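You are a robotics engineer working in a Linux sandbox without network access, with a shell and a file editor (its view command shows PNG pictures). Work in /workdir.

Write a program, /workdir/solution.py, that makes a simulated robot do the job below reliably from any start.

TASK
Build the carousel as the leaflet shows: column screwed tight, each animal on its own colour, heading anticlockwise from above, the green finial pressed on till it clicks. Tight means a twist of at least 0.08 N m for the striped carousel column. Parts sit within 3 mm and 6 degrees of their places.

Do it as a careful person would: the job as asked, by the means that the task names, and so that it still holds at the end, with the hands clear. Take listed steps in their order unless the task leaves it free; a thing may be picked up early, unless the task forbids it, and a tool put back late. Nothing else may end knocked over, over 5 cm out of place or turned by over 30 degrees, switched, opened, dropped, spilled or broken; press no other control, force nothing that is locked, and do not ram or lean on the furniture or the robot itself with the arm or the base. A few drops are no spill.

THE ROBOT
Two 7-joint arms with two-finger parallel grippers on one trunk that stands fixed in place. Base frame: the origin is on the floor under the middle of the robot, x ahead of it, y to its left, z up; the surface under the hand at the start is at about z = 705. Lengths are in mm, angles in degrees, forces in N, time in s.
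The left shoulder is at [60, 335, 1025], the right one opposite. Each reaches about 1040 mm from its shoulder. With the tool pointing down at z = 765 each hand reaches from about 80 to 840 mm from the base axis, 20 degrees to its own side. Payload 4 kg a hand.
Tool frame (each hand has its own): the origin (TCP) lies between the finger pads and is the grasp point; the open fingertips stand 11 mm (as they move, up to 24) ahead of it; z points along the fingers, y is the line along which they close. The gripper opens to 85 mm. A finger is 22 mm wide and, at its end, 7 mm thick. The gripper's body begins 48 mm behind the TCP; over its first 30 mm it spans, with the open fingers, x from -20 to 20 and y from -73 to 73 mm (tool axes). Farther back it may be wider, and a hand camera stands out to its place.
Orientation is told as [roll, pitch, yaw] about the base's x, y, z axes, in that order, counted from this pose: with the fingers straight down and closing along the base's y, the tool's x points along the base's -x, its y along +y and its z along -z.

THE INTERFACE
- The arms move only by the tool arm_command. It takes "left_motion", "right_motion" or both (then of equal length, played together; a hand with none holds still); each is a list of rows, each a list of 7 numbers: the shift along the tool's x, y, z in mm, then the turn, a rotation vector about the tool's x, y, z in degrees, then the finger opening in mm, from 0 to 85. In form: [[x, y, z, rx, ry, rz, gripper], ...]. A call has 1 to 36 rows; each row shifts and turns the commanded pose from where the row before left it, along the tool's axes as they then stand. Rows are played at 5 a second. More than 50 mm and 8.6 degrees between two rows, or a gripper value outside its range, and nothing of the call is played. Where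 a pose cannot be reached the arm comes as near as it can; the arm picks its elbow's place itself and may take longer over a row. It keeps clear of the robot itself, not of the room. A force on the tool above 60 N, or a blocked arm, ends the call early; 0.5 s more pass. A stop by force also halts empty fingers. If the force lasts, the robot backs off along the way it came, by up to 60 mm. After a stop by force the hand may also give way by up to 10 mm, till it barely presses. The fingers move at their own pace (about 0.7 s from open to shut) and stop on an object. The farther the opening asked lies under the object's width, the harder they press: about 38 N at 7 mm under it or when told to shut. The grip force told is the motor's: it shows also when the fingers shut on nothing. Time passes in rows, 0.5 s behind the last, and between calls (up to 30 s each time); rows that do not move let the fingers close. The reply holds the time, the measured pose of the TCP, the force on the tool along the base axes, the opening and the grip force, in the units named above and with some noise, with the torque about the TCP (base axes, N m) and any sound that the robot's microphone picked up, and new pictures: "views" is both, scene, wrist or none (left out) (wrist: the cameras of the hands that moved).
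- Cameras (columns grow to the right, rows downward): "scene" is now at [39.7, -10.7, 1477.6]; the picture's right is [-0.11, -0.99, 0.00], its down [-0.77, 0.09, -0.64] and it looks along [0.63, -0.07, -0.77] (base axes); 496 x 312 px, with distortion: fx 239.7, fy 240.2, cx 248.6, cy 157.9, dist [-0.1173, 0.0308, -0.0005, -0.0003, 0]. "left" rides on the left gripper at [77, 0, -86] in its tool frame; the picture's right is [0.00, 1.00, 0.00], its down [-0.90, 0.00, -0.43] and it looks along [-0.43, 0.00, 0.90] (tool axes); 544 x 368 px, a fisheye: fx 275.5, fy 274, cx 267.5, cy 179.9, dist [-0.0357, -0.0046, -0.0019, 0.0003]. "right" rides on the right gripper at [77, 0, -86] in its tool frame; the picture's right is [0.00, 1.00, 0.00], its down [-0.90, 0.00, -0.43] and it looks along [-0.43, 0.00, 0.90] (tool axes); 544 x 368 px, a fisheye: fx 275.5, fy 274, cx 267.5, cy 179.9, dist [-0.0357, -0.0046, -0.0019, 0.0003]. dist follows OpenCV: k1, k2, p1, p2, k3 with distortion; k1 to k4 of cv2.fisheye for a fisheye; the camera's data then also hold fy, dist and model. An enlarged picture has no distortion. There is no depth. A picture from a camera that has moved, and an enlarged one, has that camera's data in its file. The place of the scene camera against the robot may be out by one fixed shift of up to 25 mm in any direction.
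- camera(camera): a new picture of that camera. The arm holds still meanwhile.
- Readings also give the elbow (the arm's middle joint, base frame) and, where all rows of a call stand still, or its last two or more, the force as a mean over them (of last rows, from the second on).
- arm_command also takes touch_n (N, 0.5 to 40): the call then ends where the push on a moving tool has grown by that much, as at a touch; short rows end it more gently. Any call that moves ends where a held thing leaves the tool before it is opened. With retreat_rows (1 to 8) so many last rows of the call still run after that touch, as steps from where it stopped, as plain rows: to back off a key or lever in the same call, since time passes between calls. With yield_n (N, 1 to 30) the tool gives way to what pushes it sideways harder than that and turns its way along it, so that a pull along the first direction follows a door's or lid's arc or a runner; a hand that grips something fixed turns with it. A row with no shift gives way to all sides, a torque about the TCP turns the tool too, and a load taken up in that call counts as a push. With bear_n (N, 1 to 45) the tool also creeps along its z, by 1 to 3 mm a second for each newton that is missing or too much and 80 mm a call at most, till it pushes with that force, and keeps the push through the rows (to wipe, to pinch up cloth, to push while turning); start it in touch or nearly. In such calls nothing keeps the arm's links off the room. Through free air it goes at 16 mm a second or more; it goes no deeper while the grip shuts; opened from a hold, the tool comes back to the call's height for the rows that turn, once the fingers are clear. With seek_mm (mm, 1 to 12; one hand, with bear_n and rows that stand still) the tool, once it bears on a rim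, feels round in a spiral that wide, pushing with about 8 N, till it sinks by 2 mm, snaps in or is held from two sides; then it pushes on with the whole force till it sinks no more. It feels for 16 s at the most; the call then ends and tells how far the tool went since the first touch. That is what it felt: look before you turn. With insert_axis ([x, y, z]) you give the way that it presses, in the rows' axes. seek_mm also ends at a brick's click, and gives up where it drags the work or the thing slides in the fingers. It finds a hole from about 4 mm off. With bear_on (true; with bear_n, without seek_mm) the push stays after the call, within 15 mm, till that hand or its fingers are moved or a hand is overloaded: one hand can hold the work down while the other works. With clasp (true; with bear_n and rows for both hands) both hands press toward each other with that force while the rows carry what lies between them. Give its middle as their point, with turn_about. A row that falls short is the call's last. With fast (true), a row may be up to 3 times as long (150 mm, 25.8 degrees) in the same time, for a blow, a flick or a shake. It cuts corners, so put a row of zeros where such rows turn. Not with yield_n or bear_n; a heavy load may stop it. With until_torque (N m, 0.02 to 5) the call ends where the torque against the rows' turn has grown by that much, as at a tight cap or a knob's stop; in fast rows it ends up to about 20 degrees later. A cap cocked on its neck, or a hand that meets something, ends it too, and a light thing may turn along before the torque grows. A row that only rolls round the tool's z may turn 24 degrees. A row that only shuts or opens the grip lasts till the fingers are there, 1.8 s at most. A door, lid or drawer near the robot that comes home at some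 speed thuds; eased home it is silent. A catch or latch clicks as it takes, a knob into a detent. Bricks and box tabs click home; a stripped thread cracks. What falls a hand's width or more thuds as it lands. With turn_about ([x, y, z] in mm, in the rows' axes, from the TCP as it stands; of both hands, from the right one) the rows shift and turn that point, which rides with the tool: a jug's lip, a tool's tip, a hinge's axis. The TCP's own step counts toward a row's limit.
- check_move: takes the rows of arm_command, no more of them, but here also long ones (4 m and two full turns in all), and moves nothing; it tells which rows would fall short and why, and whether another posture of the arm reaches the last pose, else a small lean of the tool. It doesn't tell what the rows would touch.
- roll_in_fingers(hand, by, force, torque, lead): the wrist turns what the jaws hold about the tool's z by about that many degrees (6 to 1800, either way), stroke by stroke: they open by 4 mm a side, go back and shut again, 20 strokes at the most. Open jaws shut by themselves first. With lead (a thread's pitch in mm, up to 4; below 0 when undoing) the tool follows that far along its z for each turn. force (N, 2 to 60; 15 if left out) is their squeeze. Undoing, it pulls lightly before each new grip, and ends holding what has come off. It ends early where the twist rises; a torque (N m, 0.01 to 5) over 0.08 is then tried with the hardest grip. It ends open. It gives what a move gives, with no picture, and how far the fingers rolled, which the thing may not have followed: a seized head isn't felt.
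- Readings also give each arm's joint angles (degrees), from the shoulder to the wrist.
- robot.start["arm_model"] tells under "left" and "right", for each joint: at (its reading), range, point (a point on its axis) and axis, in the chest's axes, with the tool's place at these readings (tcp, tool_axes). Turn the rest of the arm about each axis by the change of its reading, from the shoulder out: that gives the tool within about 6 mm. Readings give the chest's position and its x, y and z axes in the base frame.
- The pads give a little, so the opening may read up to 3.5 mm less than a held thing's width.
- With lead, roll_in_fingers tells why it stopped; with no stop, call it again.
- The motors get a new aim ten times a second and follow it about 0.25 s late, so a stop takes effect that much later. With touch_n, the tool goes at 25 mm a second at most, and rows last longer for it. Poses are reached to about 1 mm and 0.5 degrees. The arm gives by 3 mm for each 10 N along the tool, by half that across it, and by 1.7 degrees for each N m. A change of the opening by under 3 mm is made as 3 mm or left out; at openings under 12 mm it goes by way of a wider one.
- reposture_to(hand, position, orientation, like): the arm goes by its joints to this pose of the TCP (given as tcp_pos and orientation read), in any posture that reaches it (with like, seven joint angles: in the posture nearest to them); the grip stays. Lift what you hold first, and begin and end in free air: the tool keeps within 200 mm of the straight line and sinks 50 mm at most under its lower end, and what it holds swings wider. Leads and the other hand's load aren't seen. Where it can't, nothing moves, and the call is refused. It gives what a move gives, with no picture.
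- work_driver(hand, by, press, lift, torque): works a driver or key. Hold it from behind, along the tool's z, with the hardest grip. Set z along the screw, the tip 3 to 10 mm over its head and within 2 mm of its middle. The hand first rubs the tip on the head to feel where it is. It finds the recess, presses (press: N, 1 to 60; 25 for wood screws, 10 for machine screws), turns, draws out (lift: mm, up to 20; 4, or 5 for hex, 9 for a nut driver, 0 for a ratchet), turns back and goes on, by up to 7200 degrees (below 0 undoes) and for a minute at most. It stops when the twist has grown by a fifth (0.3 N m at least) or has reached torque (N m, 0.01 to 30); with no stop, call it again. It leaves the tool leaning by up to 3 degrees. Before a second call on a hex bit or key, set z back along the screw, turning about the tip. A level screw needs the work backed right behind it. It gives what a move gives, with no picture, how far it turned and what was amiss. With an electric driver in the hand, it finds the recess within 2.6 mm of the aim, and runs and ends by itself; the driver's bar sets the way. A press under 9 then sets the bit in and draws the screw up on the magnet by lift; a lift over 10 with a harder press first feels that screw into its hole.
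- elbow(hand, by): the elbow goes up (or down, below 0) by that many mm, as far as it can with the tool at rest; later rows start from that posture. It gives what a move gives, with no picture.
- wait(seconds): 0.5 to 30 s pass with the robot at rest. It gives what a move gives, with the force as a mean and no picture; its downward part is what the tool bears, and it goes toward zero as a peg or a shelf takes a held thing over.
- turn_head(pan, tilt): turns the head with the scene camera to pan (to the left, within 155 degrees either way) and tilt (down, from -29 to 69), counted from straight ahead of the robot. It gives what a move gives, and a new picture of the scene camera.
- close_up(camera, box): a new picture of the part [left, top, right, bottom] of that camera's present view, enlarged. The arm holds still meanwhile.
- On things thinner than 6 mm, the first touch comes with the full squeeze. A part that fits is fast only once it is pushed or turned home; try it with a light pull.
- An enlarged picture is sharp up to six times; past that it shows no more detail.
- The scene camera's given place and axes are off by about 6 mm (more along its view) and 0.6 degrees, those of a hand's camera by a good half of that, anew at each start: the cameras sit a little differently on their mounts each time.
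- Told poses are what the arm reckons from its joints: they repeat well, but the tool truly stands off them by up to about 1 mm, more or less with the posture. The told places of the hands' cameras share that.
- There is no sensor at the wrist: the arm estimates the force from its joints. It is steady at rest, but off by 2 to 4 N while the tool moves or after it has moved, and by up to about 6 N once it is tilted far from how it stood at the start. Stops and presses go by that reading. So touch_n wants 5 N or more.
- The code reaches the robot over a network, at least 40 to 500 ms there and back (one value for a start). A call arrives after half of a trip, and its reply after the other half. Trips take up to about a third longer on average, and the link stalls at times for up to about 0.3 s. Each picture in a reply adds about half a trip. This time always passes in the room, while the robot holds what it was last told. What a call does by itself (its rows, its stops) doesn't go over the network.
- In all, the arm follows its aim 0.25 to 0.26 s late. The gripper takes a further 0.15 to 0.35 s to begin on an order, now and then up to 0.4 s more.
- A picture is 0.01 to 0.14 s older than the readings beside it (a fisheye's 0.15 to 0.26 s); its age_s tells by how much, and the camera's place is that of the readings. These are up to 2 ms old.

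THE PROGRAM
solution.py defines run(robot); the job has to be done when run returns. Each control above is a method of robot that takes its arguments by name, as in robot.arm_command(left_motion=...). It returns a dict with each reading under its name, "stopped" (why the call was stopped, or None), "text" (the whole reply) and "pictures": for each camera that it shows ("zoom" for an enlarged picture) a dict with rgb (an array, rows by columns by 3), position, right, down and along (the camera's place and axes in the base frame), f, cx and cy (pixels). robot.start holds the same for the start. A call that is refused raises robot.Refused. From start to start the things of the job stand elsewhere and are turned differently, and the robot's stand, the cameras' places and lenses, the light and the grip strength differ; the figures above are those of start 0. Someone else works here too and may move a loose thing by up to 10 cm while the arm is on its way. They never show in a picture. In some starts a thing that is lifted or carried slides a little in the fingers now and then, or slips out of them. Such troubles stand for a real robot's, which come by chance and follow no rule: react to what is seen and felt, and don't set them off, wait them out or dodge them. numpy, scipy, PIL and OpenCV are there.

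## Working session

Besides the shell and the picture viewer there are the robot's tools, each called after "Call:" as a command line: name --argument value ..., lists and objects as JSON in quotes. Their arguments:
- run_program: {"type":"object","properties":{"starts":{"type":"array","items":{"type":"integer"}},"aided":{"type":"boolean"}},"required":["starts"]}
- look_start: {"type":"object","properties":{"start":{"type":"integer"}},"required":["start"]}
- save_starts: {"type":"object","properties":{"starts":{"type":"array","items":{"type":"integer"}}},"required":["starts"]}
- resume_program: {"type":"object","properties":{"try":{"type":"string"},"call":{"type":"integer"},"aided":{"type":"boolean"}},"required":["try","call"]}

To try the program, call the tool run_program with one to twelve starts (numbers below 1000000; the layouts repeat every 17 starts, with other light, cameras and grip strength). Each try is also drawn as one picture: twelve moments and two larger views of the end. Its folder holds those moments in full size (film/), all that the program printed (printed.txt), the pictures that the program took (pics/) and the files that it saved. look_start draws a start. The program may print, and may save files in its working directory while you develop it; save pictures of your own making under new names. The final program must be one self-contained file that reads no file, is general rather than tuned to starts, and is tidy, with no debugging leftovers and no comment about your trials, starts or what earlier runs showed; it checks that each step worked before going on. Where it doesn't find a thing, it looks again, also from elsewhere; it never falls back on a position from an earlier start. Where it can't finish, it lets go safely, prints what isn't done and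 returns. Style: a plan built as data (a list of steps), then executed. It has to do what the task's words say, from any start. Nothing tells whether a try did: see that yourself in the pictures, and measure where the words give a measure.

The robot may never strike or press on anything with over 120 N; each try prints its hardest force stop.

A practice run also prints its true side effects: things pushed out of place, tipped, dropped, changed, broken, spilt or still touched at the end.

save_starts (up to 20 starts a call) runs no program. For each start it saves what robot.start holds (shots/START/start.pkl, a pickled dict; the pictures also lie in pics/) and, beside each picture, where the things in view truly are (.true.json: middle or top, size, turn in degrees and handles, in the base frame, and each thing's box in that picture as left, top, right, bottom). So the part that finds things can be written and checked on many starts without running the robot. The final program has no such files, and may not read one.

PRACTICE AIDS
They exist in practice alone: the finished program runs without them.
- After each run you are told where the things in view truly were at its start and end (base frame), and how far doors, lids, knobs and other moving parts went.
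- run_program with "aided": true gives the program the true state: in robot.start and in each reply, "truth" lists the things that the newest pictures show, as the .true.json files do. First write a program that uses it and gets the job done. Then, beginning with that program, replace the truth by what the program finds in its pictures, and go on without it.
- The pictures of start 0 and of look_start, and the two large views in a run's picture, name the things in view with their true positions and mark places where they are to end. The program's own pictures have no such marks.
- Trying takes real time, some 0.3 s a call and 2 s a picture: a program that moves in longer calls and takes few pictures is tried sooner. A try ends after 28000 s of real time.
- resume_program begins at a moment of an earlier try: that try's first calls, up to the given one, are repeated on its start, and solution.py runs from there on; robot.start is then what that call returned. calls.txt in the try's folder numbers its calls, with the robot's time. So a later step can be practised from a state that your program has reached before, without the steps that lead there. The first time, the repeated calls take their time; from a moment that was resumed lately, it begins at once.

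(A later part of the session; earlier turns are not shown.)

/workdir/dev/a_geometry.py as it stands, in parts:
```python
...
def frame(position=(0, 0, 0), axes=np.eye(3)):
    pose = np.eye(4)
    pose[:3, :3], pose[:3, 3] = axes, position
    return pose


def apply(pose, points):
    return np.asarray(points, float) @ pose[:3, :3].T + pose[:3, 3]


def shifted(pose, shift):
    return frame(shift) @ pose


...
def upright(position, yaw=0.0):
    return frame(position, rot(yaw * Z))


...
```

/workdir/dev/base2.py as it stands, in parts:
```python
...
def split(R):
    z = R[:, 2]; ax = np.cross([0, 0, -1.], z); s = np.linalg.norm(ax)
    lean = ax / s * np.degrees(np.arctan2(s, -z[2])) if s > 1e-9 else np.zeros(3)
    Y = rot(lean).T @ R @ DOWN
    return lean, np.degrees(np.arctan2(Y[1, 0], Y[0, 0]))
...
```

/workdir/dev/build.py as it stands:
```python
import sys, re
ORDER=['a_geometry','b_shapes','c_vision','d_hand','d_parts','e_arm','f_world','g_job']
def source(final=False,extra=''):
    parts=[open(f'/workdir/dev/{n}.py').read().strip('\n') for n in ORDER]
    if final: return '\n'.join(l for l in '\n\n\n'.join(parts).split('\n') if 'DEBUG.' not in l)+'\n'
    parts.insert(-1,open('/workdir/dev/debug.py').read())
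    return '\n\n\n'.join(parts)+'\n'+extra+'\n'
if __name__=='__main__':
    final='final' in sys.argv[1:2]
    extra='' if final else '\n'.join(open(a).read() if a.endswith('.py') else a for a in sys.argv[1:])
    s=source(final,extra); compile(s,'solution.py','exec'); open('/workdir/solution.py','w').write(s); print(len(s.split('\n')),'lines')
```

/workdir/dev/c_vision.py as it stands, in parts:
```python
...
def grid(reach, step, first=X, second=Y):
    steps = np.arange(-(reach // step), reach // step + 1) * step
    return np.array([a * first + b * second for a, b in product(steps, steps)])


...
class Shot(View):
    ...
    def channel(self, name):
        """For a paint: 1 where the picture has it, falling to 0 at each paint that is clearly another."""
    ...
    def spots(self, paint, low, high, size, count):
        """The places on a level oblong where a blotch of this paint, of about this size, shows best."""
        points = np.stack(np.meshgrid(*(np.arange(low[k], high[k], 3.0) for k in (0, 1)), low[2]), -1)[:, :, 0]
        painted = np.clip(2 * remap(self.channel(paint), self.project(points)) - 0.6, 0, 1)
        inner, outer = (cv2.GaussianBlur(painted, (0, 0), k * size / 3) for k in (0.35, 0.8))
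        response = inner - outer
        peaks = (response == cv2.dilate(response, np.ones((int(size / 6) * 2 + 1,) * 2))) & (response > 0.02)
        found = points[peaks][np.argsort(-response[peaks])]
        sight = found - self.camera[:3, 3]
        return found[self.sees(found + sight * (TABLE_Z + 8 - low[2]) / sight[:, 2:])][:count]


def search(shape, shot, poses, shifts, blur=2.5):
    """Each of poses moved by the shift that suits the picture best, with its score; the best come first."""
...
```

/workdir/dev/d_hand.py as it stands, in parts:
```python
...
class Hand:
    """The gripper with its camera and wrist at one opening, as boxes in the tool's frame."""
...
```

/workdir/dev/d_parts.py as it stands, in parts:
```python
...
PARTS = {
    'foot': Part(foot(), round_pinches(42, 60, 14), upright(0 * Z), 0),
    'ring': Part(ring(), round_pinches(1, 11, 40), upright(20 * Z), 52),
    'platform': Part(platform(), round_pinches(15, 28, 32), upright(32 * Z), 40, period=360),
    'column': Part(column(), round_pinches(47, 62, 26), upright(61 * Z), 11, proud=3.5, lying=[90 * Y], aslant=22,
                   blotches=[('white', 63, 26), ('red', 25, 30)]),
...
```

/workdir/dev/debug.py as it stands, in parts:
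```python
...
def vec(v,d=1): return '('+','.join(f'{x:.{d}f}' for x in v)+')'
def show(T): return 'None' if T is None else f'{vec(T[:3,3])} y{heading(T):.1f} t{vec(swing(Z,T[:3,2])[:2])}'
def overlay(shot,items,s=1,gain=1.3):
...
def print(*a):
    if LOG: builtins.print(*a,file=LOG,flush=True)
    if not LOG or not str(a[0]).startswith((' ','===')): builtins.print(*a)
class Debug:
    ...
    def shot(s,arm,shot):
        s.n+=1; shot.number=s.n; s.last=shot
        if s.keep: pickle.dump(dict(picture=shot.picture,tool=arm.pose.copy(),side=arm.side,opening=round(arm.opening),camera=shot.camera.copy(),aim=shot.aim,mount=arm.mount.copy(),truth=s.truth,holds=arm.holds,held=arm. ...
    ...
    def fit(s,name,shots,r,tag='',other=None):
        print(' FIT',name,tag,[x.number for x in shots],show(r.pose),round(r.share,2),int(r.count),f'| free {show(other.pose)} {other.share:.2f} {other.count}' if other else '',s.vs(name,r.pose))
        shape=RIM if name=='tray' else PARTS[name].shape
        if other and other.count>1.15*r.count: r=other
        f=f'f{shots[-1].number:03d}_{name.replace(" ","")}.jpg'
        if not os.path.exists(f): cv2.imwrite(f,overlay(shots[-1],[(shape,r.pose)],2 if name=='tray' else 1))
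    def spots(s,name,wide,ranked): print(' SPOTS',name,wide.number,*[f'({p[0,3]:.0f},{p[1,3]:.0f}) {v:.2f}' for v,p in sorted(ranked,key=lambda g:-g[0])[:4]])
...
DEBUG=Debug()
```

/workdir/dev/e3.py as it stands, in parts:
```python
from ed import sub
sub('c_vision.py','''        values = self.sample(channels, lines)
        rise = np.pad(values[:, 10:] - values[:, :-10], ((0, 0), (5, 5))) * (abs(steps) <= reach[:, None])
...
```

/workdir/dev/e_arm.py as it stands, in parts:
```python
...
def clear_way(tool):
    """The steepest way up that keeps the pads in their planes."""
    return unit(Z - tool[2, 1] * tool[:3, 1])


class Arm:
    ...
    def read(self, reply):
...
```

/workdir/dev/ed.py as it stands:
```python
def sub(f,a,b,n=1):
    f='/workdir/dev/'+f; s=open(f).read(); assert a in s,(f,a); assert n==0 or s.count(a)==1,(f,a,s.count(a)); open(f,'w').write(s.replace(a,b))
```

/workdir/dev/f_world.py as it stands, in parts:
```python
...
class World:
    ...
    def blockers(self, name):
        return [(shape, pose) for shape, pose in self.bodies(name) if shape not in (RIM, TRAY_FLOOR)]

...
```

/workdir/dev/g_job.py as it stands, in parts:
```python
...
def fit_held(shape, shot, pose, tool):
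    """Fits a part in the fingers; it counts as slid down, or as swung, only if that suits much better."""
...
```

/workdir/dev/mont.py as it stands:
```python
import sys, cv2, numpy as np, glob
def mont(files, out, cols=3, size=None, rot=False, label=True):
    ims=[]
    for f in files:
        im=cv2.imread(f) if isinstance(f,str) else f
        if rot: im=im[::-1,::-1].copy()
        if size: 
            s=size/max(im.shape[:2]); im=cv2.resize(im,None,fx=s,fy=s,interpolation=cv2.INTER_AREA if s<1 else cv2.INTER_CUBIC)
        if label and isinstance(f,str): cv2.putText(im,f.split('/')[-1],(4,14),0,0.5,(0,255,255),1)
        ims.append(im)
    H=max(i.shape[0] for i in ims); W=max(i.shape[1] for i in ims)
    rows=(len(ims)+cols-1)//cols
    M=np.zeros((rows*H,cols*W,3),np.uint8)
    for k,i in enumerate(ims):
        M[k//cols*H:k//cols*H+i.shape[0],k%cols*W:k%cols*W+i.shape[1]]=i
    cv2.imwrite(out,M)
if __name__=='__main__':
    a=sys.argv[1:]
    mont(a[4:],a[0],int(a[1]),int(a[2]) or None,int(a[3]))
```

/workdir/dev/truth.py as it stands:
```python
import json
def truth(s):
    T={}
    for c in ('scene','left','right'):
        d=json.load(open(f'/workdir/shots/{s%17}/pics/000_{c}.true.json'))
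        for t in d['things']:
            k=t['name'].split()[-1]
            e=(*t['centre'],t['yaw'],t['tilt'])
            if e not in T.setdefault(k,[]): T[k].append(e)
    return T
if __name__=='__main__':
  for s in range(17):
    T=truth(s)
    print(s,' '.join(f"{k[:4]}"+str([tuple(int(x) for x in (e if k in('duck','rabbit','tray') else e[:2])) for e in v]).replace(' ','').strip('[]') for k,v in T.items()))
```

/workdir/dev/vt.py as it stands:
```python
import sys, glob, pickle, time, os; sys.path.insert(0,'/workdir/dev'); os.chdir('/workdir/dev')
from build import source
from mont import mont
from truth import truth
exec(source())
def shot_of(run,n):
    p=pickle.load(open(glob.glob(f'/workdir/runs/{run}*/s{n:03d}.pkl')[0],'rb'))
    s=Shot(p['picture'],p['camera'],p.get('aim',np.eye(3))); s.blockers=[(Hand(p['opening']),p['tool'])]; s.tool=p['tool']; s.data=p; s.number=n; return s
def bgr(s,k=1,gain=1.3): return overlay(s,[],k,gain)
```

```bash
cd /workdir/dev; cat > t20.py <<'EOF'
exec(open('/workdir/dev/vt.py').read())
ims=[]
for n in (72,73):
    s=shot_of('020_start2',n); d=s.data; sh=PARTS[d['holds']].shape; pose=s.tool@d['held']; s.blockers.append((Hand(0),s.tool))
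    tool=s.tool; closing, up, pivot = tool[:3, 1], clear_way(tool), apply(tool, 15 * Z)
    pads = frame(pivot, np.stack([np.cross(closing, up), closing, up], 1))
    f=fit(sh,[s],pose,[0.3, 0.6, 1, 0.7, 0.2, 1], about=pads); g=fit_held(sh,s,pose,tool)
    print(show(f.pose),f.share,f.count,'|',show(g.pose),g.share,g.count)
    ims+=[overlay(s,[(sh,f.pose)])[60:460,140:400]]
ims+=[overlay(s,[(sh,g.pose)])[60:460,140:400],bgr(s)[60:460,140:400]]
cv2.imwrite('/tmp/a.png',cv2.resize(np.hstack(ims),None,fx=1.4,fy=1.4))
EOF
python3 t20.py
```

```text
(475.6,-86.8,832.8) y-16.0 t(0.2,-0.1) 0.9925925925925926 134 | (475.6,-86.8,832.8) y-16.0 t(0.2,-0.1) 0.9925925925925926 134
(568.3,-155.2,772.9) y-16.0 t(-0.3,-0.1) 0.8405797101449275 116 | (560.9,-153.3,753.6) y-16.5 t(1.0,4.9) 0.9382022471910112 167
```

View /tmp/a.png

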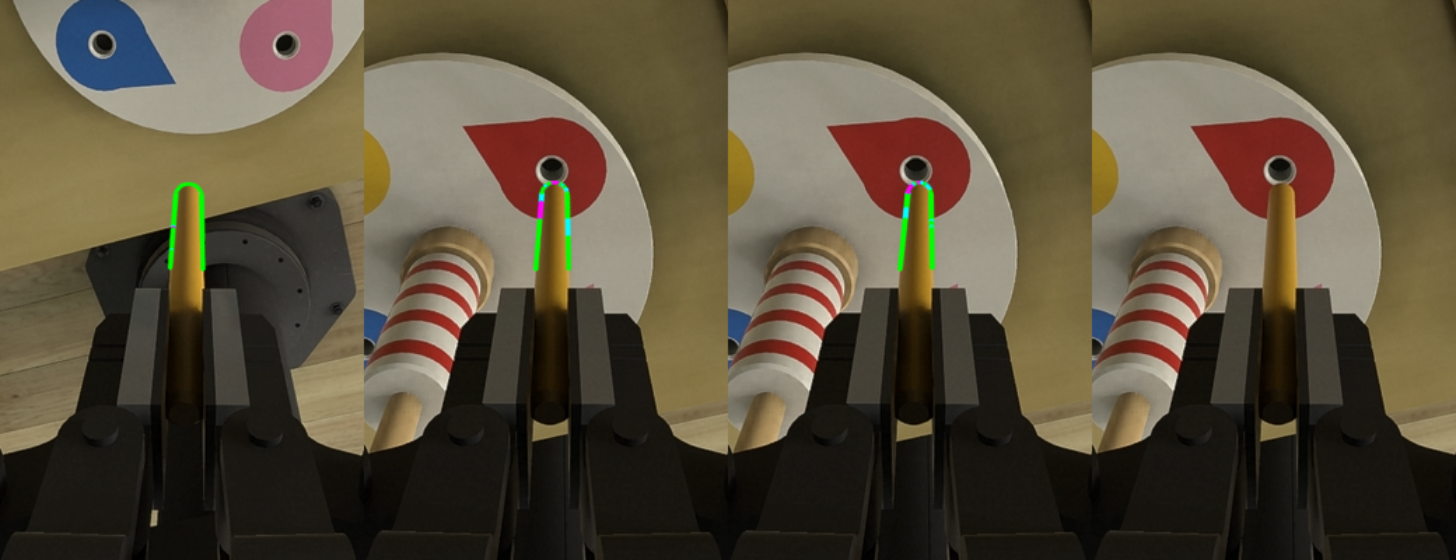

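```bash
cd /workdir/dev; grep "spotted" ../runs/020_start2/log.txt | tail -1; grep "tray" ../runs/020_start2/log.txt | grep FIT | tail -1; ls ../runs/020_start2/ | grep -i "pole" | tail -3; python3 - <<'EOF'
exec(open('/workdir/dev/vt.py').read())
s=shot_of('020_start2',82); t=shot_of('020_start4',36)
ims=[bgr(s)]
for n in (36,37,38):
    try: ims.append(bgr(shot_of('020_start4',n)))
    except Exception as e: print(e)
cv2.imwrite('/tmp/a.png',np.hstack([cv2.resize(i,(int(380*i.shape[1]/i.shape[0]),380)) for i in ims]))
EOF
awk '/STEP 4/,/STEP 5/' ../runs/020_start4/log.txt | cut -c1-165 | grep -v "in hand\|SPOTS" | sed -n 8,24p
```

```text
 FIT red pole spotted [95] (577.7,-223.2,709.0) y-176.4 t(5.7,-89.8) 1.0 273  T d(-0.2,0.6,0.1) y-86 t90
 FIT tray  [28] (577.5,-382.7,704.7) y7.0 t(0.0,-0.0) 0.49 83  T d(0.5,1.3,-6.3) y-83 t0
f091_redpole.jpg
f093_redpole.jpg
f095_redpole.jpg
   #69 t151 l 5 (763.0,193.2,754.3) y164 l20 F(-1,1,1) M-0.05 o44.8 q34,21 touch_n=9
   #70 t153 l 1 (763.1,193.3,754.5) y164 l20 F(-0,1,0) M-0.14 o32.0 q34,21
   #71 t154 l 3 (762.4,192.8,789.3) y164 l20 F(-0,1,-1) M-0.42 o32.0 q38,21
   #72 t158 l 16 (633.6,-96.6,893.6) y150 l15 F(2,0,1) M-0.31 o0.0 q60,0 stopped in row 15 (left hand): the held thing left the tool; the commanded pose is now the m
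Trouble with the platform on the ring: it slipped out of the fingers
   #73 t163 l 16 (567.4,292.5,1024.7) y180 l22 F(1,0,1) M-0.26 o85.2 q46,5
   #76 t170 l 13 (369.7,519.3,979.9) y-160 l0 F(2,0,1) M-0.23 o85.2 q63,24
   #77 t173 r 13 (568.1,-291.0,1028.0) y180 l22 F(-0,0,1) M-0.19 o85.2 q46,-4
 FIT platform spotted [43] (588.4,-121.8,706.5) y-97.5 t(-3.4,-7.7) 0.12 54  T d(-45.4,-13.0,-10.7) y-89 t9
   #81 t181 r 13 (370.8,-521.3,979.7) y160 l0 F(-2,-0,2) M-0.02 o85.2 q62,18
   #82 t185 l 13 (609.5,428.8,1026.1) y150 l22 F(0,-1,0) M-0.39 o85.2 q63,67
   #85 t192 l 13 (369.8,520.4,979.4) y-160 l0 F(1,0,-0) M-0.23 o85.2 q63,25
   #86 t195 r 13 (611.4,-427.9,1027.7) y-150 l22 F(1,1,1) M-0.17 o85.2 q60,59
 FIT platform spotted [48] (584.9,-90.8,703.6) y11.5 t(-3.5,-7.4) 0.1 49  T d(-48.9,18.0,-13.6) y-89 t9
   #90 t203 r 13 (370.3,-519.7,979.7) y160 l0 F(-2,1,1) M0.01 o85.2 q62,17
   #91 t207 l 16 (608.1,145.5,1024.1) y-150 l22 F(1,0,-0) M-0.15 o85.2 q62,-48
   #98 t217 l 16 (368.7,518.7,981.5) y-160 l0 F(1,-2,1) M-0.3 o85.2 q63,23
```

View /tmp/a.png

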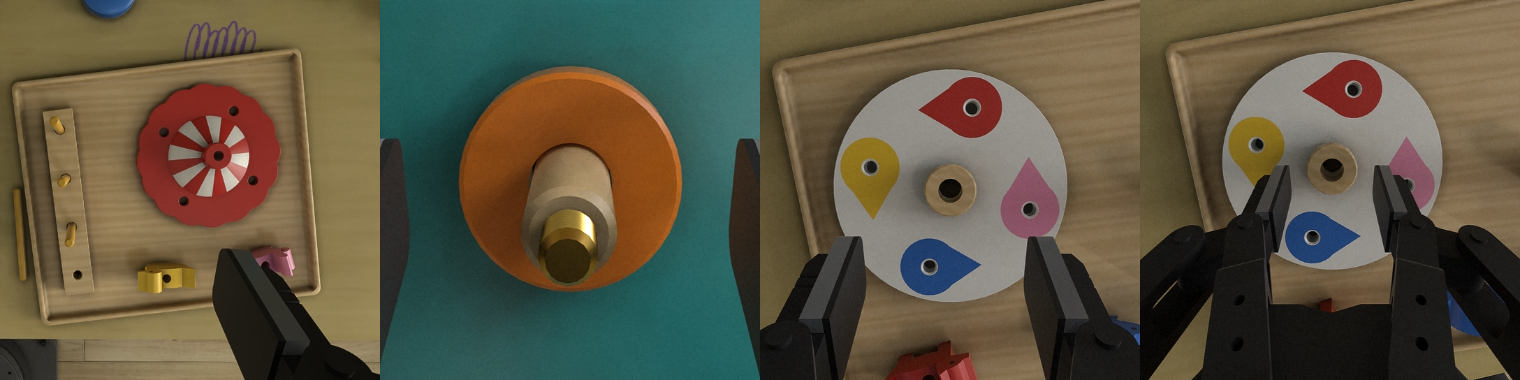

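```bash
cd /workdir/dev; awk '/STEP 24/,/STEP 25/' ../runs/020_start4/log.txt | grep "FIT\|LOWERED\|touch_n" | cut -c1-125 | sed 's/stopped.*//; s/touch_n=//; s/ FIT //' | tail -44
```

```text
   #532 t1059 r 5 (690.8,-153.9,902.7) y-156 l1 F(-1,1,2) M0.11 o22.4 q79,5 7 
 LOWERED finial height 6.0 [1.69 0.31]
canopy seated [196] (689.1,-154.4,828.4) y9.2 t(-0.0,0.0) 0.82 317  T d(0.1,0.6,0.4) y-36 t0
finial held [197] (676.2,-162.4,994.1) y-35.8 t(-0.1,0.1) 0.91 117  T d(-0.8,-0.4,-0.3) y-117 t1
finial held [198] (688.5,-154.6,895.1) y-35.8 t(-1.0,-0.5) 0.92 115  T d(-0.7,-0.3,-1.3) y-120 t2
   #539 t1070 r 5 (688.4,-154.3,902.9) y-156 l2 F(-4,-2,5) M0.19 o22.4 q78,6 7
 LOWERED finial height 3.6 [-0.25  0.45]
canopy seated [199] (689.0,-154.0,828.4) y9.1 t(0.0,0.0) 0.83 320  T d(-0.0,1.0,0.4) y-36 t0
finial held [200] (678.5,-165.6,991.9) y-35.9 t(-0.3,0.1) 0.94 120  T d(-0.5,0.4,-0.5) y-120 t1
finial held [201] (688.0,-152.8,896.4) y-36.0 t(-0.1,0.3) 0.89 112  T d(-0.9,0.3,-1.0) y-120 t1
   #546 t1081 r 5 (688.8,-153.3,903.8) y-156 l2 F(-1,2,1) M0.12 o22.4 q79,6 7 
 LOWERED finial height 4.4 [-0.14  0.99]
canopy seated [202] (688.9,-154.3,828.4) y9.1 t(0.0,0.0) 0.83 321  T d(-0.1,0.7,0.4) y-36 t0
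finial held [203] (677.0,-166.1,991.8) y-36.1 t(-0.2,0.2) 0.94 119  T d(-1.0,-0.1,-0.6) y-120 t2
finial held [204] (688.9,-155.6,897.1) y-35.6 t(-0.3,-0.1) 0.9 112  T d(-1.1,-0.6,-1.3) y-120 t1
   #553 t1092 r 5 (688.5,-155.3,902.4) y-156 l2 F(-2,2,1) M0.06 o22.4 q77,6 7 
 LOWERED finial height 3.1 [-0.26 -0.31]
canopy seated [205] (689.1,-154.0,828.3) y9.2 t(0.0,0.0) 0.84 324  T d(0.1,1.0,0.3) y-36 t0
finial held [206] (675.2,-168.1,990.3) y-36.2 t(0.2,0.2) 0.94 116  T d(-0.7,-0.1,-1.1) y-120 t1
finial held [207] (689.5,-153.8,897.2) y-35.8 t(-0.2,0.1) 0.93 117  T d(-0.4,0.2,-1.2) y-119 t1
   #560 t1104 r 5 (688.8,-154.7,903.3) y-155 l3 F(-1,-1,5) M0.13 o22.4 q76,7 7
 LOWERED finial height 4.1 [ 0.01 -0.16]
canopy seated [208] (689.2,-154.2,828.4) y9.1 t(0.0,0.0) 0.83 318  T d(0.2,0.8,0.4) y-36 t0
finial held [209] (676.1,-167.8,992.1) y-35.9 t(-0.1,0.1) 0.95 117  T d(-0.9,0.2,-1.3) y-119 t1
finial held [210] (690.6,-153.6,897.1) y-36.0 t(-0.2,0.1) 0.93 115  T d(-1.4,-0.6,-1.3) y-119 t1
   #567 t1115 r 5 (691.1,-153.1,904.3) y-155 l3 F(0,2,6) M0.06 o22.4 q75,7 7
 LOWERED finial height 5.3 [2.5  1.31]
canopy seated [211] (689.0,-154.2,828.3) y9.1 t(0.0,0.0) 0.84 320  T d(-0.0,0.8,0.3) y-36 t0
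finial held [212] (674.2,-169.0,990.4) y-36.1 t(0.0,0.2) 0.94 116  T d(-0.8,0.0,-1.0) y-119 t1
finial held [213] (688.7,-151.6,896.5) y-35.7 t(-0.1,0.3) 0.89 110  T d(-1.2,-0.5,-1.9) y-119 t1
   #574 t1126 r 5 (689.2,-152.0,904.4) y-155 l3 F(-3,1,6) M0.12 o22.4 q75,7 7
 LOWERED finial height 4.7 [0.8  2.53]
canopy seated [214] (689.0,-154.3,828.3) y9.2 t(0.0,0.0) 0.83 321  T d(-0.0,0.7,0.3) y-36 t0
finial held [215] (673.8,-168.1,991.5) y-35.8 t(-0.2,0.2) 0.93 115  T d(-1.1,-0.1,-0.9) y-119 t1
finial held [216] (686.9,-153.5,896.8) y-35.9 t(0.0,-0.0) 0.92 110  T d(-1.1,-0.5,-0.6) y-119 t1
   #581 t1138 r 5 (688.2,-155.1,902.5) y-155 l3 F(-1,1,5) M0.13 o22.4 q74,8 7
 LOWERED finial height 3.4 [-0.45 -0.51]
canopy seated [217] (689.4,-154.3,828.3) y9.2 t(0.0,-0.0) 0.84 326  T d(0.4,0.7,0.3) y-36 t0
finial held [218] (673.3,-169.2,990.3) y-36.0 t(-0.1,0.1) 0.95 113  T d(-0.7,-0.2,-1.1) y-119 t1
finial held [219] (687.0,-155.6,897.1) y-36.1 t(-0.3,0.2) 0.94 113  T d(-1.0,-0.5,-1.3) y-119 t1
   #588 t1149 r 5 (689.2,-155.1,900.2) y-154 l3 F(-1,-1,2) M0.08 o22.4 q75,8 7
 LOWERED finial height 0.9 [-0.09 -0.42]
canopy seated [220] (689.1,-154.2,828.4) y9.2 t(-0.0,0.0) 0.81 254  T d(0.1,0.8,0.4) y-36 t0
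finial seated [221] (688.4,-154.5,867.3) y9.2 t(0.3,-0.4) 0.96 165  T d(-0.7,0.4,-1.1) y-135 t0
```

```bash
cd /workdir/dev; for r in 017_start9 019_start8 019_start11 019_start14 020_start1 020_start3 020_start4; do echo $r; awk '/STEP 24/,/STEP 25/' ../runs/$r/log.txt | grep "FIT\|LOWERED\|in hand" | sed 's/ FIT //; s/\[.*T d/ d/' | awk '/hover/{h=$3} /canopy/{if(!c)c=$3} /held/{if(n<2)d=d" "$3; n++} /in hand/{if(m<2)e=e" "$4; m++} /LOWERED/{l=l" "$4} END{print "  hover",h,"canopy",c,"held",d,"change",e,"heights",l}'; done; python3 - <<'EOF'
exec(open('/workdir/dev/vt.py').read())
s=shot_of('020_start4',207); sh=PARTS['finial'].shape
ims=[overlay(s,[(sh,s.tool@s.data['held'])]),bgr(s)]
s=shot_of('020_start4',221); ims.append(overlay(s,[(sh,upright([688.4,-154.5,867.3]))]))
cv2.imwrite('/tmp/a.png',np.hstack(ims))
EOF
```

```text
017_start9
  hover  canopy  held  change  heights 
019_start8
  hover d(-1.0,1.5,0.6) canopy d(-0.4,0.8,0.3) held  d(-1.0,1.3,-0.5) d(-1.3,0.8,-0.5) change  (0.1,0.1,-0.2) (0.1,0.3,0.3) heights  0.8
019_start11
  hover d(-0.4,-0.2,0.6) canopy d(0.5,0.3,0.5) held  d(-0.5,-0.8,-0.8) d(-0.4,-1.0,-0.3) change  (0.2,-0.2,-0.8) (-0.1,-0.0,0.3) heights  4.6 -1.2
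019_start14
  hover d(0.1,-0.5,0.6) canopy d(0.3,-0.7,0.4) held  d(0.4,-0.2,0.9) d(0.6,-0.8,0.9) change  (-0.0,-0.6,0.8) (-0.2,0.0,-0.5) heights  5.0 5.0 -0.2
020_start1
  hover d(0.2,-0.6,0.6) canopy d(0.0,0.2,0.5) held  d(-0.8,-0.9,-0.3) d(-0.9,-0.9,0.1) change  (0.0,-0.0,-0.5) (-0.0,-0.1,0.0) heights  4.2 5.7 1.0
020_start3
  hover d(-0.2,-0.6,0.5) canopy d(0.6,-0.6,0.3) held  d(-0.4,-0.1,-0.4) d(-0.4,-0.8,-0.5) change  (-0.2,-0.3,-0.3) (-0.1,0.1,0.3) heights  -0.1
020_start4
  hover d(-0.5,0.0,0.6) canopy d(0.0,0.7,0.4) held  d(-0.8,-0.5,-0.2) d(-0.5,-0.4,0.5) change  (-0.0,-0.1,-0.0) (0.0,-0.3,0.6) heights  5.1 6.0 3.6 4.4 3.1 4.1 5.3 4.7 3.4 0.9
```

View /tmp/a.png

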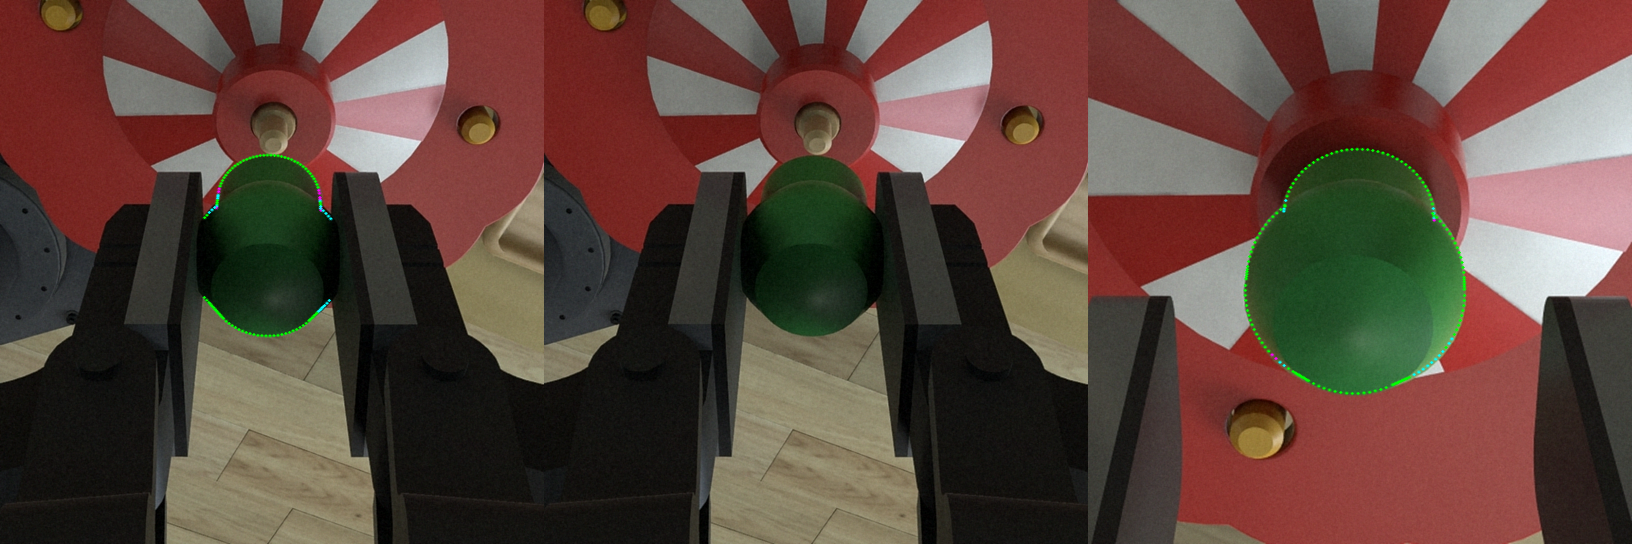

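```bash
cd /workdir/dev; cat resume.py; cat > x6.py <<'EOF'
_follow=Arm.follow
def follow(arm,poses,**o):
    if len(poses)>12 and arm.opening<12 and not arm.holds and not o:
        for k in range(0,len(poses),3):
            _follow(arm,poses[k:k+3]); s=arm.shot()
            T={t['name'].split()[-1]:t for t in DEBUG.truth}
            print(' ST',k,*[f"{n} {vec(T[n]['centre'])} y{T[n]['yaw']:.0f} t{T[n]['tilt']}" for n in ('foot','platform','column') if n in T],vec(arm.torque,2))
            cv2.imwrite(f'st{k:02d}.jpg',overlay(s,[]))
        raise SystemExit
    return _follow(arm,poses,**o)
Arm.follow=follow
EOF
python3 resume.py 020_start4 13 x6.py
```

```text
"""python3 resume.py RUN STEP ["extra"] -> solution.py that goes on from that step; prints the call to resume at"""
import sys, glob, pickle, base64, re, numpy as np
from build import source
run, step = sys.argv[1], int(sys.argv[2])
folder = glob.glob(f'/workdir/runs/{run}*')[0]
st = pickle.load(open(f'{folder}/state{step:02d}.pkl', 'rb'))
for a in st['arms']:
    a['lens'] = {k: v for k, v in a['lens'].items() if k != 'rgb'}
extra = f'''
import base64
_st = pickle.loads(base64.b64decode({base64.b64encode(pickle.dumps(st))!r}))
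_init = Builder.__init__
def _resumed(self, robot):
    class Stub: pass
    stub = Stub(); stub.start = robot.arm_command(left_motion=[[0]*6+[_st['arms'][0]['gap']]], right_motion=[[0]*6+[_st['arms'][1]['gap']]], views='wrist')
    _init(self, stub)
    for arm, a in zip(self.arms, _st['arms']):
        arm.robot, arm.correction, arm.gap, arm.told_mount = robot, a['correction'], a['gap'], a['told_mount']
    w = self.world; w.loose, w.built, w.hub, w.trays = _st['loose'], _st['built'], _st['hub'], _st['trays']
Builder.__init__ = _resumed
DEBUG.first = {step}; del PLAN[:{step}]
''' + '\n'.join(open(a).read() if a.endswith('.py') else a for a in sys.argv[3:])
line = [l for l in open(f'{folder}/log.txt') if l.startswith(f'=== STEP {step} ')][0]
call = int(re.search(r'call (\d+)', line)[1])
extra += f'\nDEBUG.calls = {call + 1}\n'
s = source(False, extra); compile(s, 'solution.py', 'exec'); open('/workdir/solution.py', 'w').write(s)
print(folder, 'call', call)
/workdir/runs/020_start4 call 385
```

Call:
resume_program --try "020_start4" --call 385 --aided true

```text
start 4: the program ran to its end; ended at 790 s after 23 calls; force stops 0; side effects: carousel pole is still touched; picture: runs/021_start4/film.png
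truly, at the start (base frame, mm): carousel foot middle [731.0, -154.0, 741.0], turned -91.0 degrees; wooden spacer ring middle [806.0, 37.0, 717.0], turned -95.0 degrees; carousel platform middle [770.0, 191.0, 725.0], turned -75.0 degrees; carousel pole middle [662.0, -337.0, 761.0], turned -88.0 degrees; carousel pole middle [712.0, -336.0, 761.0], turned -88.0 degrees; carousel pole middle [762.0, -334.0, 761.0], turned -88.0 degrees; carousel pole middle [812.0, -333.0, 761.0], turned -88.0 degrees; carousel dog middle [656.0, 236.0, 732.0], turned -87.0 degrees; carousel duck middle [651.0, -426.0, 731.0], turned 87.0 degrees; carousel fish middle [648.0, 123.0, 729.0], turned -107.0 degrees; carousel rabbit middle [656.0, -528.0, 733.0], turned -78.0 degrees; carousel canopy middle [771.0, -484.0, 730.0], turned -78.0 degrees; striped carousel column middle [726.0, 45.0, 765.0], turned -95.0 degrees; carousel finial middle [651.0, 44.0, 724.0], turned -95.0 degrees; wooden play tray middle [740.0, -440.0, 718.0], turned -88.0 degrees; wooden play tray middle [736.0, 144.0, 712.0], turned -95.0 degrees
truly, at the end (base frame, mm): carousel foot middle [734.0, -152.0, 741.0], turned -89.0 degrees; carousel platform middle [735.0, -152.0, 751.0], turned 18.0 degrees; carousel pole middle [758.0, -105.0, 790.0], turned 21.0 degrees; carousel pole middle [687.0, -128.0, 790.0], turned 138.0 degrees; carousel pole middle [710.0, -199.0, 790.0], turned 151.0 degrees; carousel pole middle [782.0, -176.0, 790.0], turned 90.0 degrees; carousel dog middle [757.0, -105.0, 772.0], turned 156.0 degrees; carousel duck middle [687.0, -129.0, 771.0], turned -118.0 degrees; carousel fish middle [648.0, 123.0, 729.0], turned -107.0 degrees; carousel rabbit middle [656.0, -528.0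, 733.0], turned -78.0 degrees; carousel canopy middle [771.0, -484.0, 730.0], turned -78.0 degrees; striped carousel column middle [734.0, -152.0, 820.0], turned -111.0 degrees; carousel finial middle [651.0, 44.0, 724.0], turned -95.0 degrees; wooden play tray middle [740.0, -440.0, 718.0], turned -88.0 degrees; left birch drawer middle [731.0, -156.0, 591.0], slid to 0.0 (shut 0.0, open 304.0); blue stacking ring middle [935.0, -370.0, 714.0], turned -90.0 degrees
truly, parts that move: top grey drawer slides from 0 (shut) to 296 (open) mm: 0 at the start, 0 to 0 on the way, 0 at the end; left birch drawer slides from 0 (shut) to 304 (open) mm: 0 at the start, 0 to 0 on the way, 0 at the end; middle birch drawer slides from 0 (shut) to 304 (open) mm: 0 at the start, 0 to 0 on the way, 0 at the end
```

```bash
cd /workdir/dev; grep -v "FIT\|MOVE" ../runs/021_start4/log.txt | cut -c1-150 | tail -18; grep -h -A7 "touch_n=7$" ../runs/020_start{1,3,4}/log.txt | grep -E " [rl] (1[0-9]|2[0-9]|[7-9]) .* o[78]\.[0-9] " | head
```

```text
   #391 t773 r 3 (784.6,-157.1,852.7) y-105 l18 F(-1,0,2) M0.05 o20.0 q78,63 touch_n=7
   #392 t775 r 1 (784.6,-157.1,853.2) y-105 l18 F(-1,-1,1) M0.01 o8.0 q78,64
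   #393 t776 r 3 (784.2,-168.5,853.1) y-105 l18 F(-0,1,1) M-0.08 o8.0 q77,64
 ST 0 foot (734.0,-152.0,741.0) y-89 t0 platform (734.0,-153.0,751.0) y126 t0 column (734.0,-152.0,820.0) y-111 t0 (-0.10,0.06,-0.08)
   #395 t778 r 3 (778.6,-183.6,853.3) y-105 l18 F(0,-1,0) M0.03 o8.0 q75,64
 ST 3 foot (734.0,-152.0,741.0) y-89 t0 platform (734.0,-153.0,751.0) y109 t0 column (734.0,-152.0,820.0) y-111 t0 (0.19,0.05,0.03)
   #397 t780 r 3 (769.3,-197.4,853.1) y-105 l18 F(0,1,1) M-0.08 o8.0 q73,65
 ST 6 foot (734.0,-152.0,741.0) y-89 t0 platform (734.0,-153.0,751.0) y91 t0 column (734.0,-152.0,820.0) y-111 t0 (-0.18,-0.12,-0.08)
   #399 t782 r 3 (754.8,-206.1,853.5) y-105 l18 F(-1,2,1) M-0.14 o8.0 q70,64
 ST 9 foot (734.0,-152.0,741.0) y-89 t0 platform (734.0,-152.0,751.0) y73 t0 column (734.0,-152.0,820.0) y-111 t0 (-0.15,0.02,-0.14)
   #401 t784 r 3 (739.7,-212.1,853.3) y-105 l18 F(-1,0,1) M-0.22 o8.0 q66,64
 ST 12 foot (734.0,-152.0,741.0) y-89 t0 platform (734.0,-153.0,751.0) y56 t0 column (734.0,-152.0,820.0) y-111 t0 (0.10,-0.19,-0.22)
   #403 t786 r 3 (722.9,-211.7,853.4) y-105 l18 F(-1,2,2) M-0.13 o8.0 q63,63
 ST 15 foot (734.0,-152.0,741.0) y-89 t0 platform (734.0,-152.0,751.0) y38 t0 column (734.0,-152.0,820.0) y-111 t0 (-0.17,-0.22,-0.13)
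   #405 t788 r 3 (708.0,-206.4,853.0) y-105 l18 F(-1,0,0) M-0.11 o8.0 q61,62
 ST 18 foot (734.0,-152.0,741.0) y-89 t0 platform (735.0,-152.0,751.0) y19 t0 column (734.0,-152.0,820.0) y-111 t0 (0.08,-0.26,-0.11)
   #407 t790 r 2 (707.0,-206.0,853.1) y-105 l18 F(-0,0,2) M-0.11 o8.0 q60,62
 ST 21 foot (734.0,-152.0,741.0) y-89 t0 platform (735.0,-152.0,751.0) y18 t0 column (734.0,-152.0,820.0) y-111 t0 (0.00,-0.10,-0.11)
   #296 t441 r 23 (649.8,-11.8,854.7) y-150 l0 F(-1,2,-0) M0.14 o8.0 q79,-9
   #357 t559 r 13 (609.7,-51.7,854.5) y-150 l0 F(-0,1,1) M0.13 o8.0 q67,-2
   #297 t452 l 18 (647.9,101.0,854.6) y150 l0 F(-1,-1,1) M0.02 o7.9 q72,20
   #326 t506 l 8 (673.1,106.8,854.7) y120 l0 F(0,-0,1) M-0.02 o7.9 q74,50
   #358 t570 l 18 (619.2,53.1,854.0) y150 l0 F(0,1,3) M0.04 o7.9 q71,19
   #331 t613 r 23 (730.0,-99.7,854.5) y-165 l6 F(-0,-1,2) M-0.03 o8.0 q72,-10
   #392 t778 r 23 (708.8,-209.3,855.2) y-105 l18 F(3,-1,5) M0.05 o8.4 q60,62
   #406 t809 r 8 (691.1,-207.6,854.9) y-165 l0 F(1,0,1) M-0.05 o7.6 q72,-2
   #436 t884 r 18 (690.5,-208.2,853.9) y-165 l6 F(-1,0,2) M-0.02 o8.0 q60,-0
```

```bash
cd /workdir/dev; grep "platform" ../runs/020_start4/log.txt | grep "SPOTS\|spotted\|measured" | cut -c1-140 | sed -n 4,30p; cat > t21.py <<'EOF'
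exec(open('/workdir/dev/vt.py').read())
import re
P=PARTS['platform']; sh=P.shape
ns=[int(l.split()[2]) for l in open('/workdir/runs/020_start4/log.txt') if l.startswith(' SPOTS platform') and len(l.split())>3][1:]
for n in ns[:4]:
    s=shot_of('020_start4',n); y=s.camera[1,3]
    for step,blur in ((3,2.5),(6,6)):
        ranked=[]; t=time.time()
        for p in s.spots('white',(500,y-400,725),(900,y+400),2*sh.radius,6):
            ranked+=search(sh,s,[shifted(r,[*p[:2],705]) for r in P.rests],grid(36,step),blur)[:1]
        v,p=max(ranked,key=lambda g:g[0]); f=fit(sh,[s],p,[8,8,8,8,8,8],10); f=fit(sh,[s],f.pose,[4,4,4,8,8,8],4)
        print(n,step,f'{v:.2f}',show(p),'->',show(f.pose),round(f.share,2),round(time.time()-t,1))
EOF
python3 t21.py
```

```text
 SPOTS platform 39
 SPOTS platform 40 (582,-127) 0.06 (843,614) 0.02 (582,605) 0.02 (582,167) 0.01
 SPOTS platform 41 (924,-510) 0.05
 SPOTS platform 42 (582,-120) 0.11 (702,117) 0.05 (522,-708) 0.01
 FIT platform spotted [43] (588.4,-121.8,706.5) y-97.5 t(-3.4,-7.7) 0.12 54  T d(-45.4,-13.0,-10.7) y-89 t9
 SPOTS platform 44 (582,-21) 0.04
 SPOTS platform 45 (573,-27) 0.03 (513,609) 0.02 (804,612) 0.02
 SPOTS platform 46 (942,-454) 0.06 (582,-445) 0.03
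 SPOTS platform 47 (582,-88) 0.07 (924,-514) 0.07
 FIT platform spotted [48] (584.9,-90.8,703.6) y11.5 t(-3.5,-7.4) 0.1 49  T d(-48.9,18.0,-13.6) y-89 t9
 SPOTS platform 49 (576,267) 0.02
 SPOTS platform 50
 SPOTS platform 51
 SPOTS platform 52
 SPOTS platform 53 (579,264) 0.02 (873,594) 0.02 (513,585) 0.01
 SPOTS platform 54 (783,570) 0.01
 SPOTS platform 55 (624,-104) 0.14
 FIT platform spotted [56] (633.1,-108.8,717.0) y-44.0 t(-4.2,-8.0) 0.98 460  T d(-0.8,0.3,-0.1) y-89 t9
 FIT platform measured [57] (633.7,-109.0,717.0) y-44.0 t(-4.2,-8.1) 0.93 445  T d(-0.3,0.0,-0.2) y-89 t9
 FIT platform measured [57, 58] (633.5,-109.0,716.8) y-44.0 t(-4.2,-7.9) 0.93 883  T d(-0.4,0.0,-0.4) y-89 t9
40 3 0.02 (488.0,518.0,705.0) y-102.0 t(0.0,0.0) -> (484.9,515.0,703.8) y-103.1 t(-1.2,4.1) 0.05 1.9
40 6 0.04 (536.0,-79.0,705.0) y-180.0 t(0.0,0.0) -> (541.7,-79.9,704.9) y-175.1 t(-0.3,-0.0) 0.13 0.8
41 3 0.05 (923.0,-509.6,705.0) y-174.0 t(0.0,0.0) -> (925.3,-511.6,701.2) y-174.8 t(0.7,1.1) 0.05 0.9
41 6 0.09 (905.0,-512.6,705.0) y-156.0 t(0.0,0.0) -> (906.2,-516.1,702.7) y-153.9 t(-0.4,4.4) 0.07 0.3
42 3 0.08 (869.0,-500.6,705.0) y144.0 t(0.0,0.0) -> (866.2,-498.3,701.1) y144.7 t(2.6,6.7) 0.09 1.7
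42 6 0.13 (869.0,-500.6,705.0) y144.0 t(0.0,0.0) -> (866.2,-498.3,701.1) y144.7 t(2.6,6.7) 0.09 0.7
44 3 0.02 (533.0,-27.1,705.0) y150.0 t(0.0,0.0) -> (532.8,-26.4,704.9) y151.6 t(1.4,-5.8) 0.03 0.7
44 6 0.03 (488.0,-27.1,705.0) y156.0 t(0.0,0.0) -> (488.2,-31.4,708.7) y155.9 t(-5.8,-6.1) 0.03 0.3
```

```bash
cd /workdir/dev; python3 - <<'EOF'
from ed import sub
sub('c_vision.py',"""        inner, outer = (cv2.GaussianBlur(painted, (0, 0), k * size / 3) for k in (0.35, 0.8))
""","""        inner, outer = (cv2.GaussianBlur(painted, (0, 0), k * size / 3, borderType=cv2.BORDER_CONSTANT) for k in (0.35, 0.8))
""")
EOF
sed -i 's/(500,y-400,725)/(470,y-400,725)/; s/for n in ns\[:4\]/for n in (40,42,44,47)/' t21.py; python3 t21.py; python3 - <<'EOF'
exec(open('/workdir/dev/vt.py').read())
ims=[]
for n in (42,):
    s=shot_of('020_start4',n); ims+=[bgr(s),cv2.cvtColor(np.uint8(np.clip(s.channel('white'),0,1)*255),cv2.COLOR_GRAY2BGR)]
cv2.imwrite('/tmp/a.png',np.hstack(ims))
EOF
```

```text
40 3 0.06 (542.0,-76.0,705.0) y-180.0 t(0.0,0.0) -> (542.0,-78.6,706.2) y-174.1 t(0.0,-1.0) 0.14 1.5
40 6 0.09 (545.0,-88.0,705.0) y-168.0 t(0.0,0.0) -> (545.0,-90.6,705.3) y-161.0 t(0.2,-1.4) 0.14 0.6
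42 3 0.09 (578.0,-92.6,705.0) y18.0 t(0.0,0.0) -> (586.5,-98.2,708.0) y9.2 t(-11.4,4.1) 0.15 1.9
42 6 0.13 (548.0,-83.6,705.0) y-162.0 t(0.0,0.0) -> (548.3,-89.7,700.3) y-161.7 t(-7.0,-12.6) 0.16 0.7
44 3 0.01 (488.0,131.9,705.0) y-72.0 t(0.0,0.0) -> (486.3,129.9,706.4) y-72.0 t(-3.2,-2.0) 0.02 0.7
44 6 0.02 (488.0,59.9,705.0) y-72.0 t(0.0,0.0) -> (486.7,57.1,707.3) y-72.1 t(-2.6,-2.7) 0.01 0.2
47 3 0.08 (584.0,-87.8,705.0) y12.0 t(0.0,0.0) -> (582.5,-91.8,702.2) y13.3 t(-6.8,-1.1) 0.14 1.6
47 6 0.12 (581.0,-87.8,705.0) y12.0 t(0.0,0.0) -> (582.4,-91.8,702.2) y13.3 t(-6.7,-1.1) 0.14 0.6
```

View /tmp/a.png

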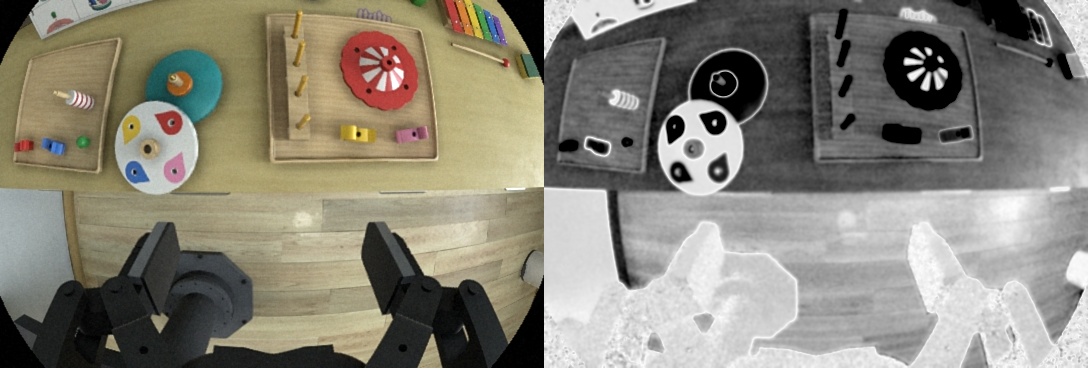

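```bash
cd /workdir/dev; sed -i 's/(470,y-400,725)/(546,y-400,725)/' t21.py; python3 t21.py; python3 - <<'EOF'
from truth import truth
import json,glob
for s in (0,2,4,7,14,16):
    T=truth(s); print(s,[ (k,v[0][:2]) for k,v in T.items() if k in('drawer','tray','foot')],)
EOF
```

```text
40 3 0.07 (636.0,-103.0,705.0) y-36.0 t(0.0,0.0) -> (634.2,-109.7,715.2) y-43.8 t(-4.3,-8.1) 0.66 2.0
40 6 0.14 (636.0,-103.0,705.0) y-36.0 t(0.0,0.0) -> (634.2,-109.7,715.2) y-43.8 t(-4.3,-8.1) 0.66 0.7
42 3 0.33 (633.0,-101.6,705.0) y-42.0 t(0.0,0.0) -> (634.1,-107.8,717.4) y-43.8 t(-4.1,-8.3) 0.88 2.2
42 6 0.48 (633.0,-98.6,705.0) y-42.0 t(0.0,0.0) -> (634.1,-107.8,717.4) y-43.8 t(-4.1,-8.3) 0.88 0.9
44 3 0.04 (603.0,101.9,705.0) y-180.0 t(0.0,0.0) -> (599.6,95.0,712.8) y-179.4 t(7.8,29.6) 0.09 0.8
44 6 0.05 (603.0,134.9,705.0) y150.0 t(0.0,0.0) -> (605.7,135.7,704.0) y142.9 t(10.6,1.0) 0.07 0.2
47 3 0.26 (630.0,-99.8,705.0) y-42.0 t(0.0,0.0) -> (633.2,-107.0,716.6) y-43.8 t(-3.8,-8.1) 0.83 1.3
47 6 0.40 (633.0,-99.8,705.0) y-42.0 t(0.0,0.0) -> (633.2,-107.0,716.6) y-43.8 t(-3.8,-8.1) 0.83 0.5
0 [('foot', (647.0, -20.0)), ('tray', (638.0, -338.0))]
2 [('foot', (541.0, -106.0)), ('tray', (577.0, -384.0))]
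4 [('foot', (731.0, -154.0)), ('tray', (740.0, -440.0))]
7 [('foot', (707.0, -78.0)), ('tray', (722.0, -380.0))]
14 [('foot', (517.0, -122.0)), ('tray', (573.0, -397.0))]
16 [('foot', (521.0, 33.0)), ('tray', (590.0, 357.0))]
```

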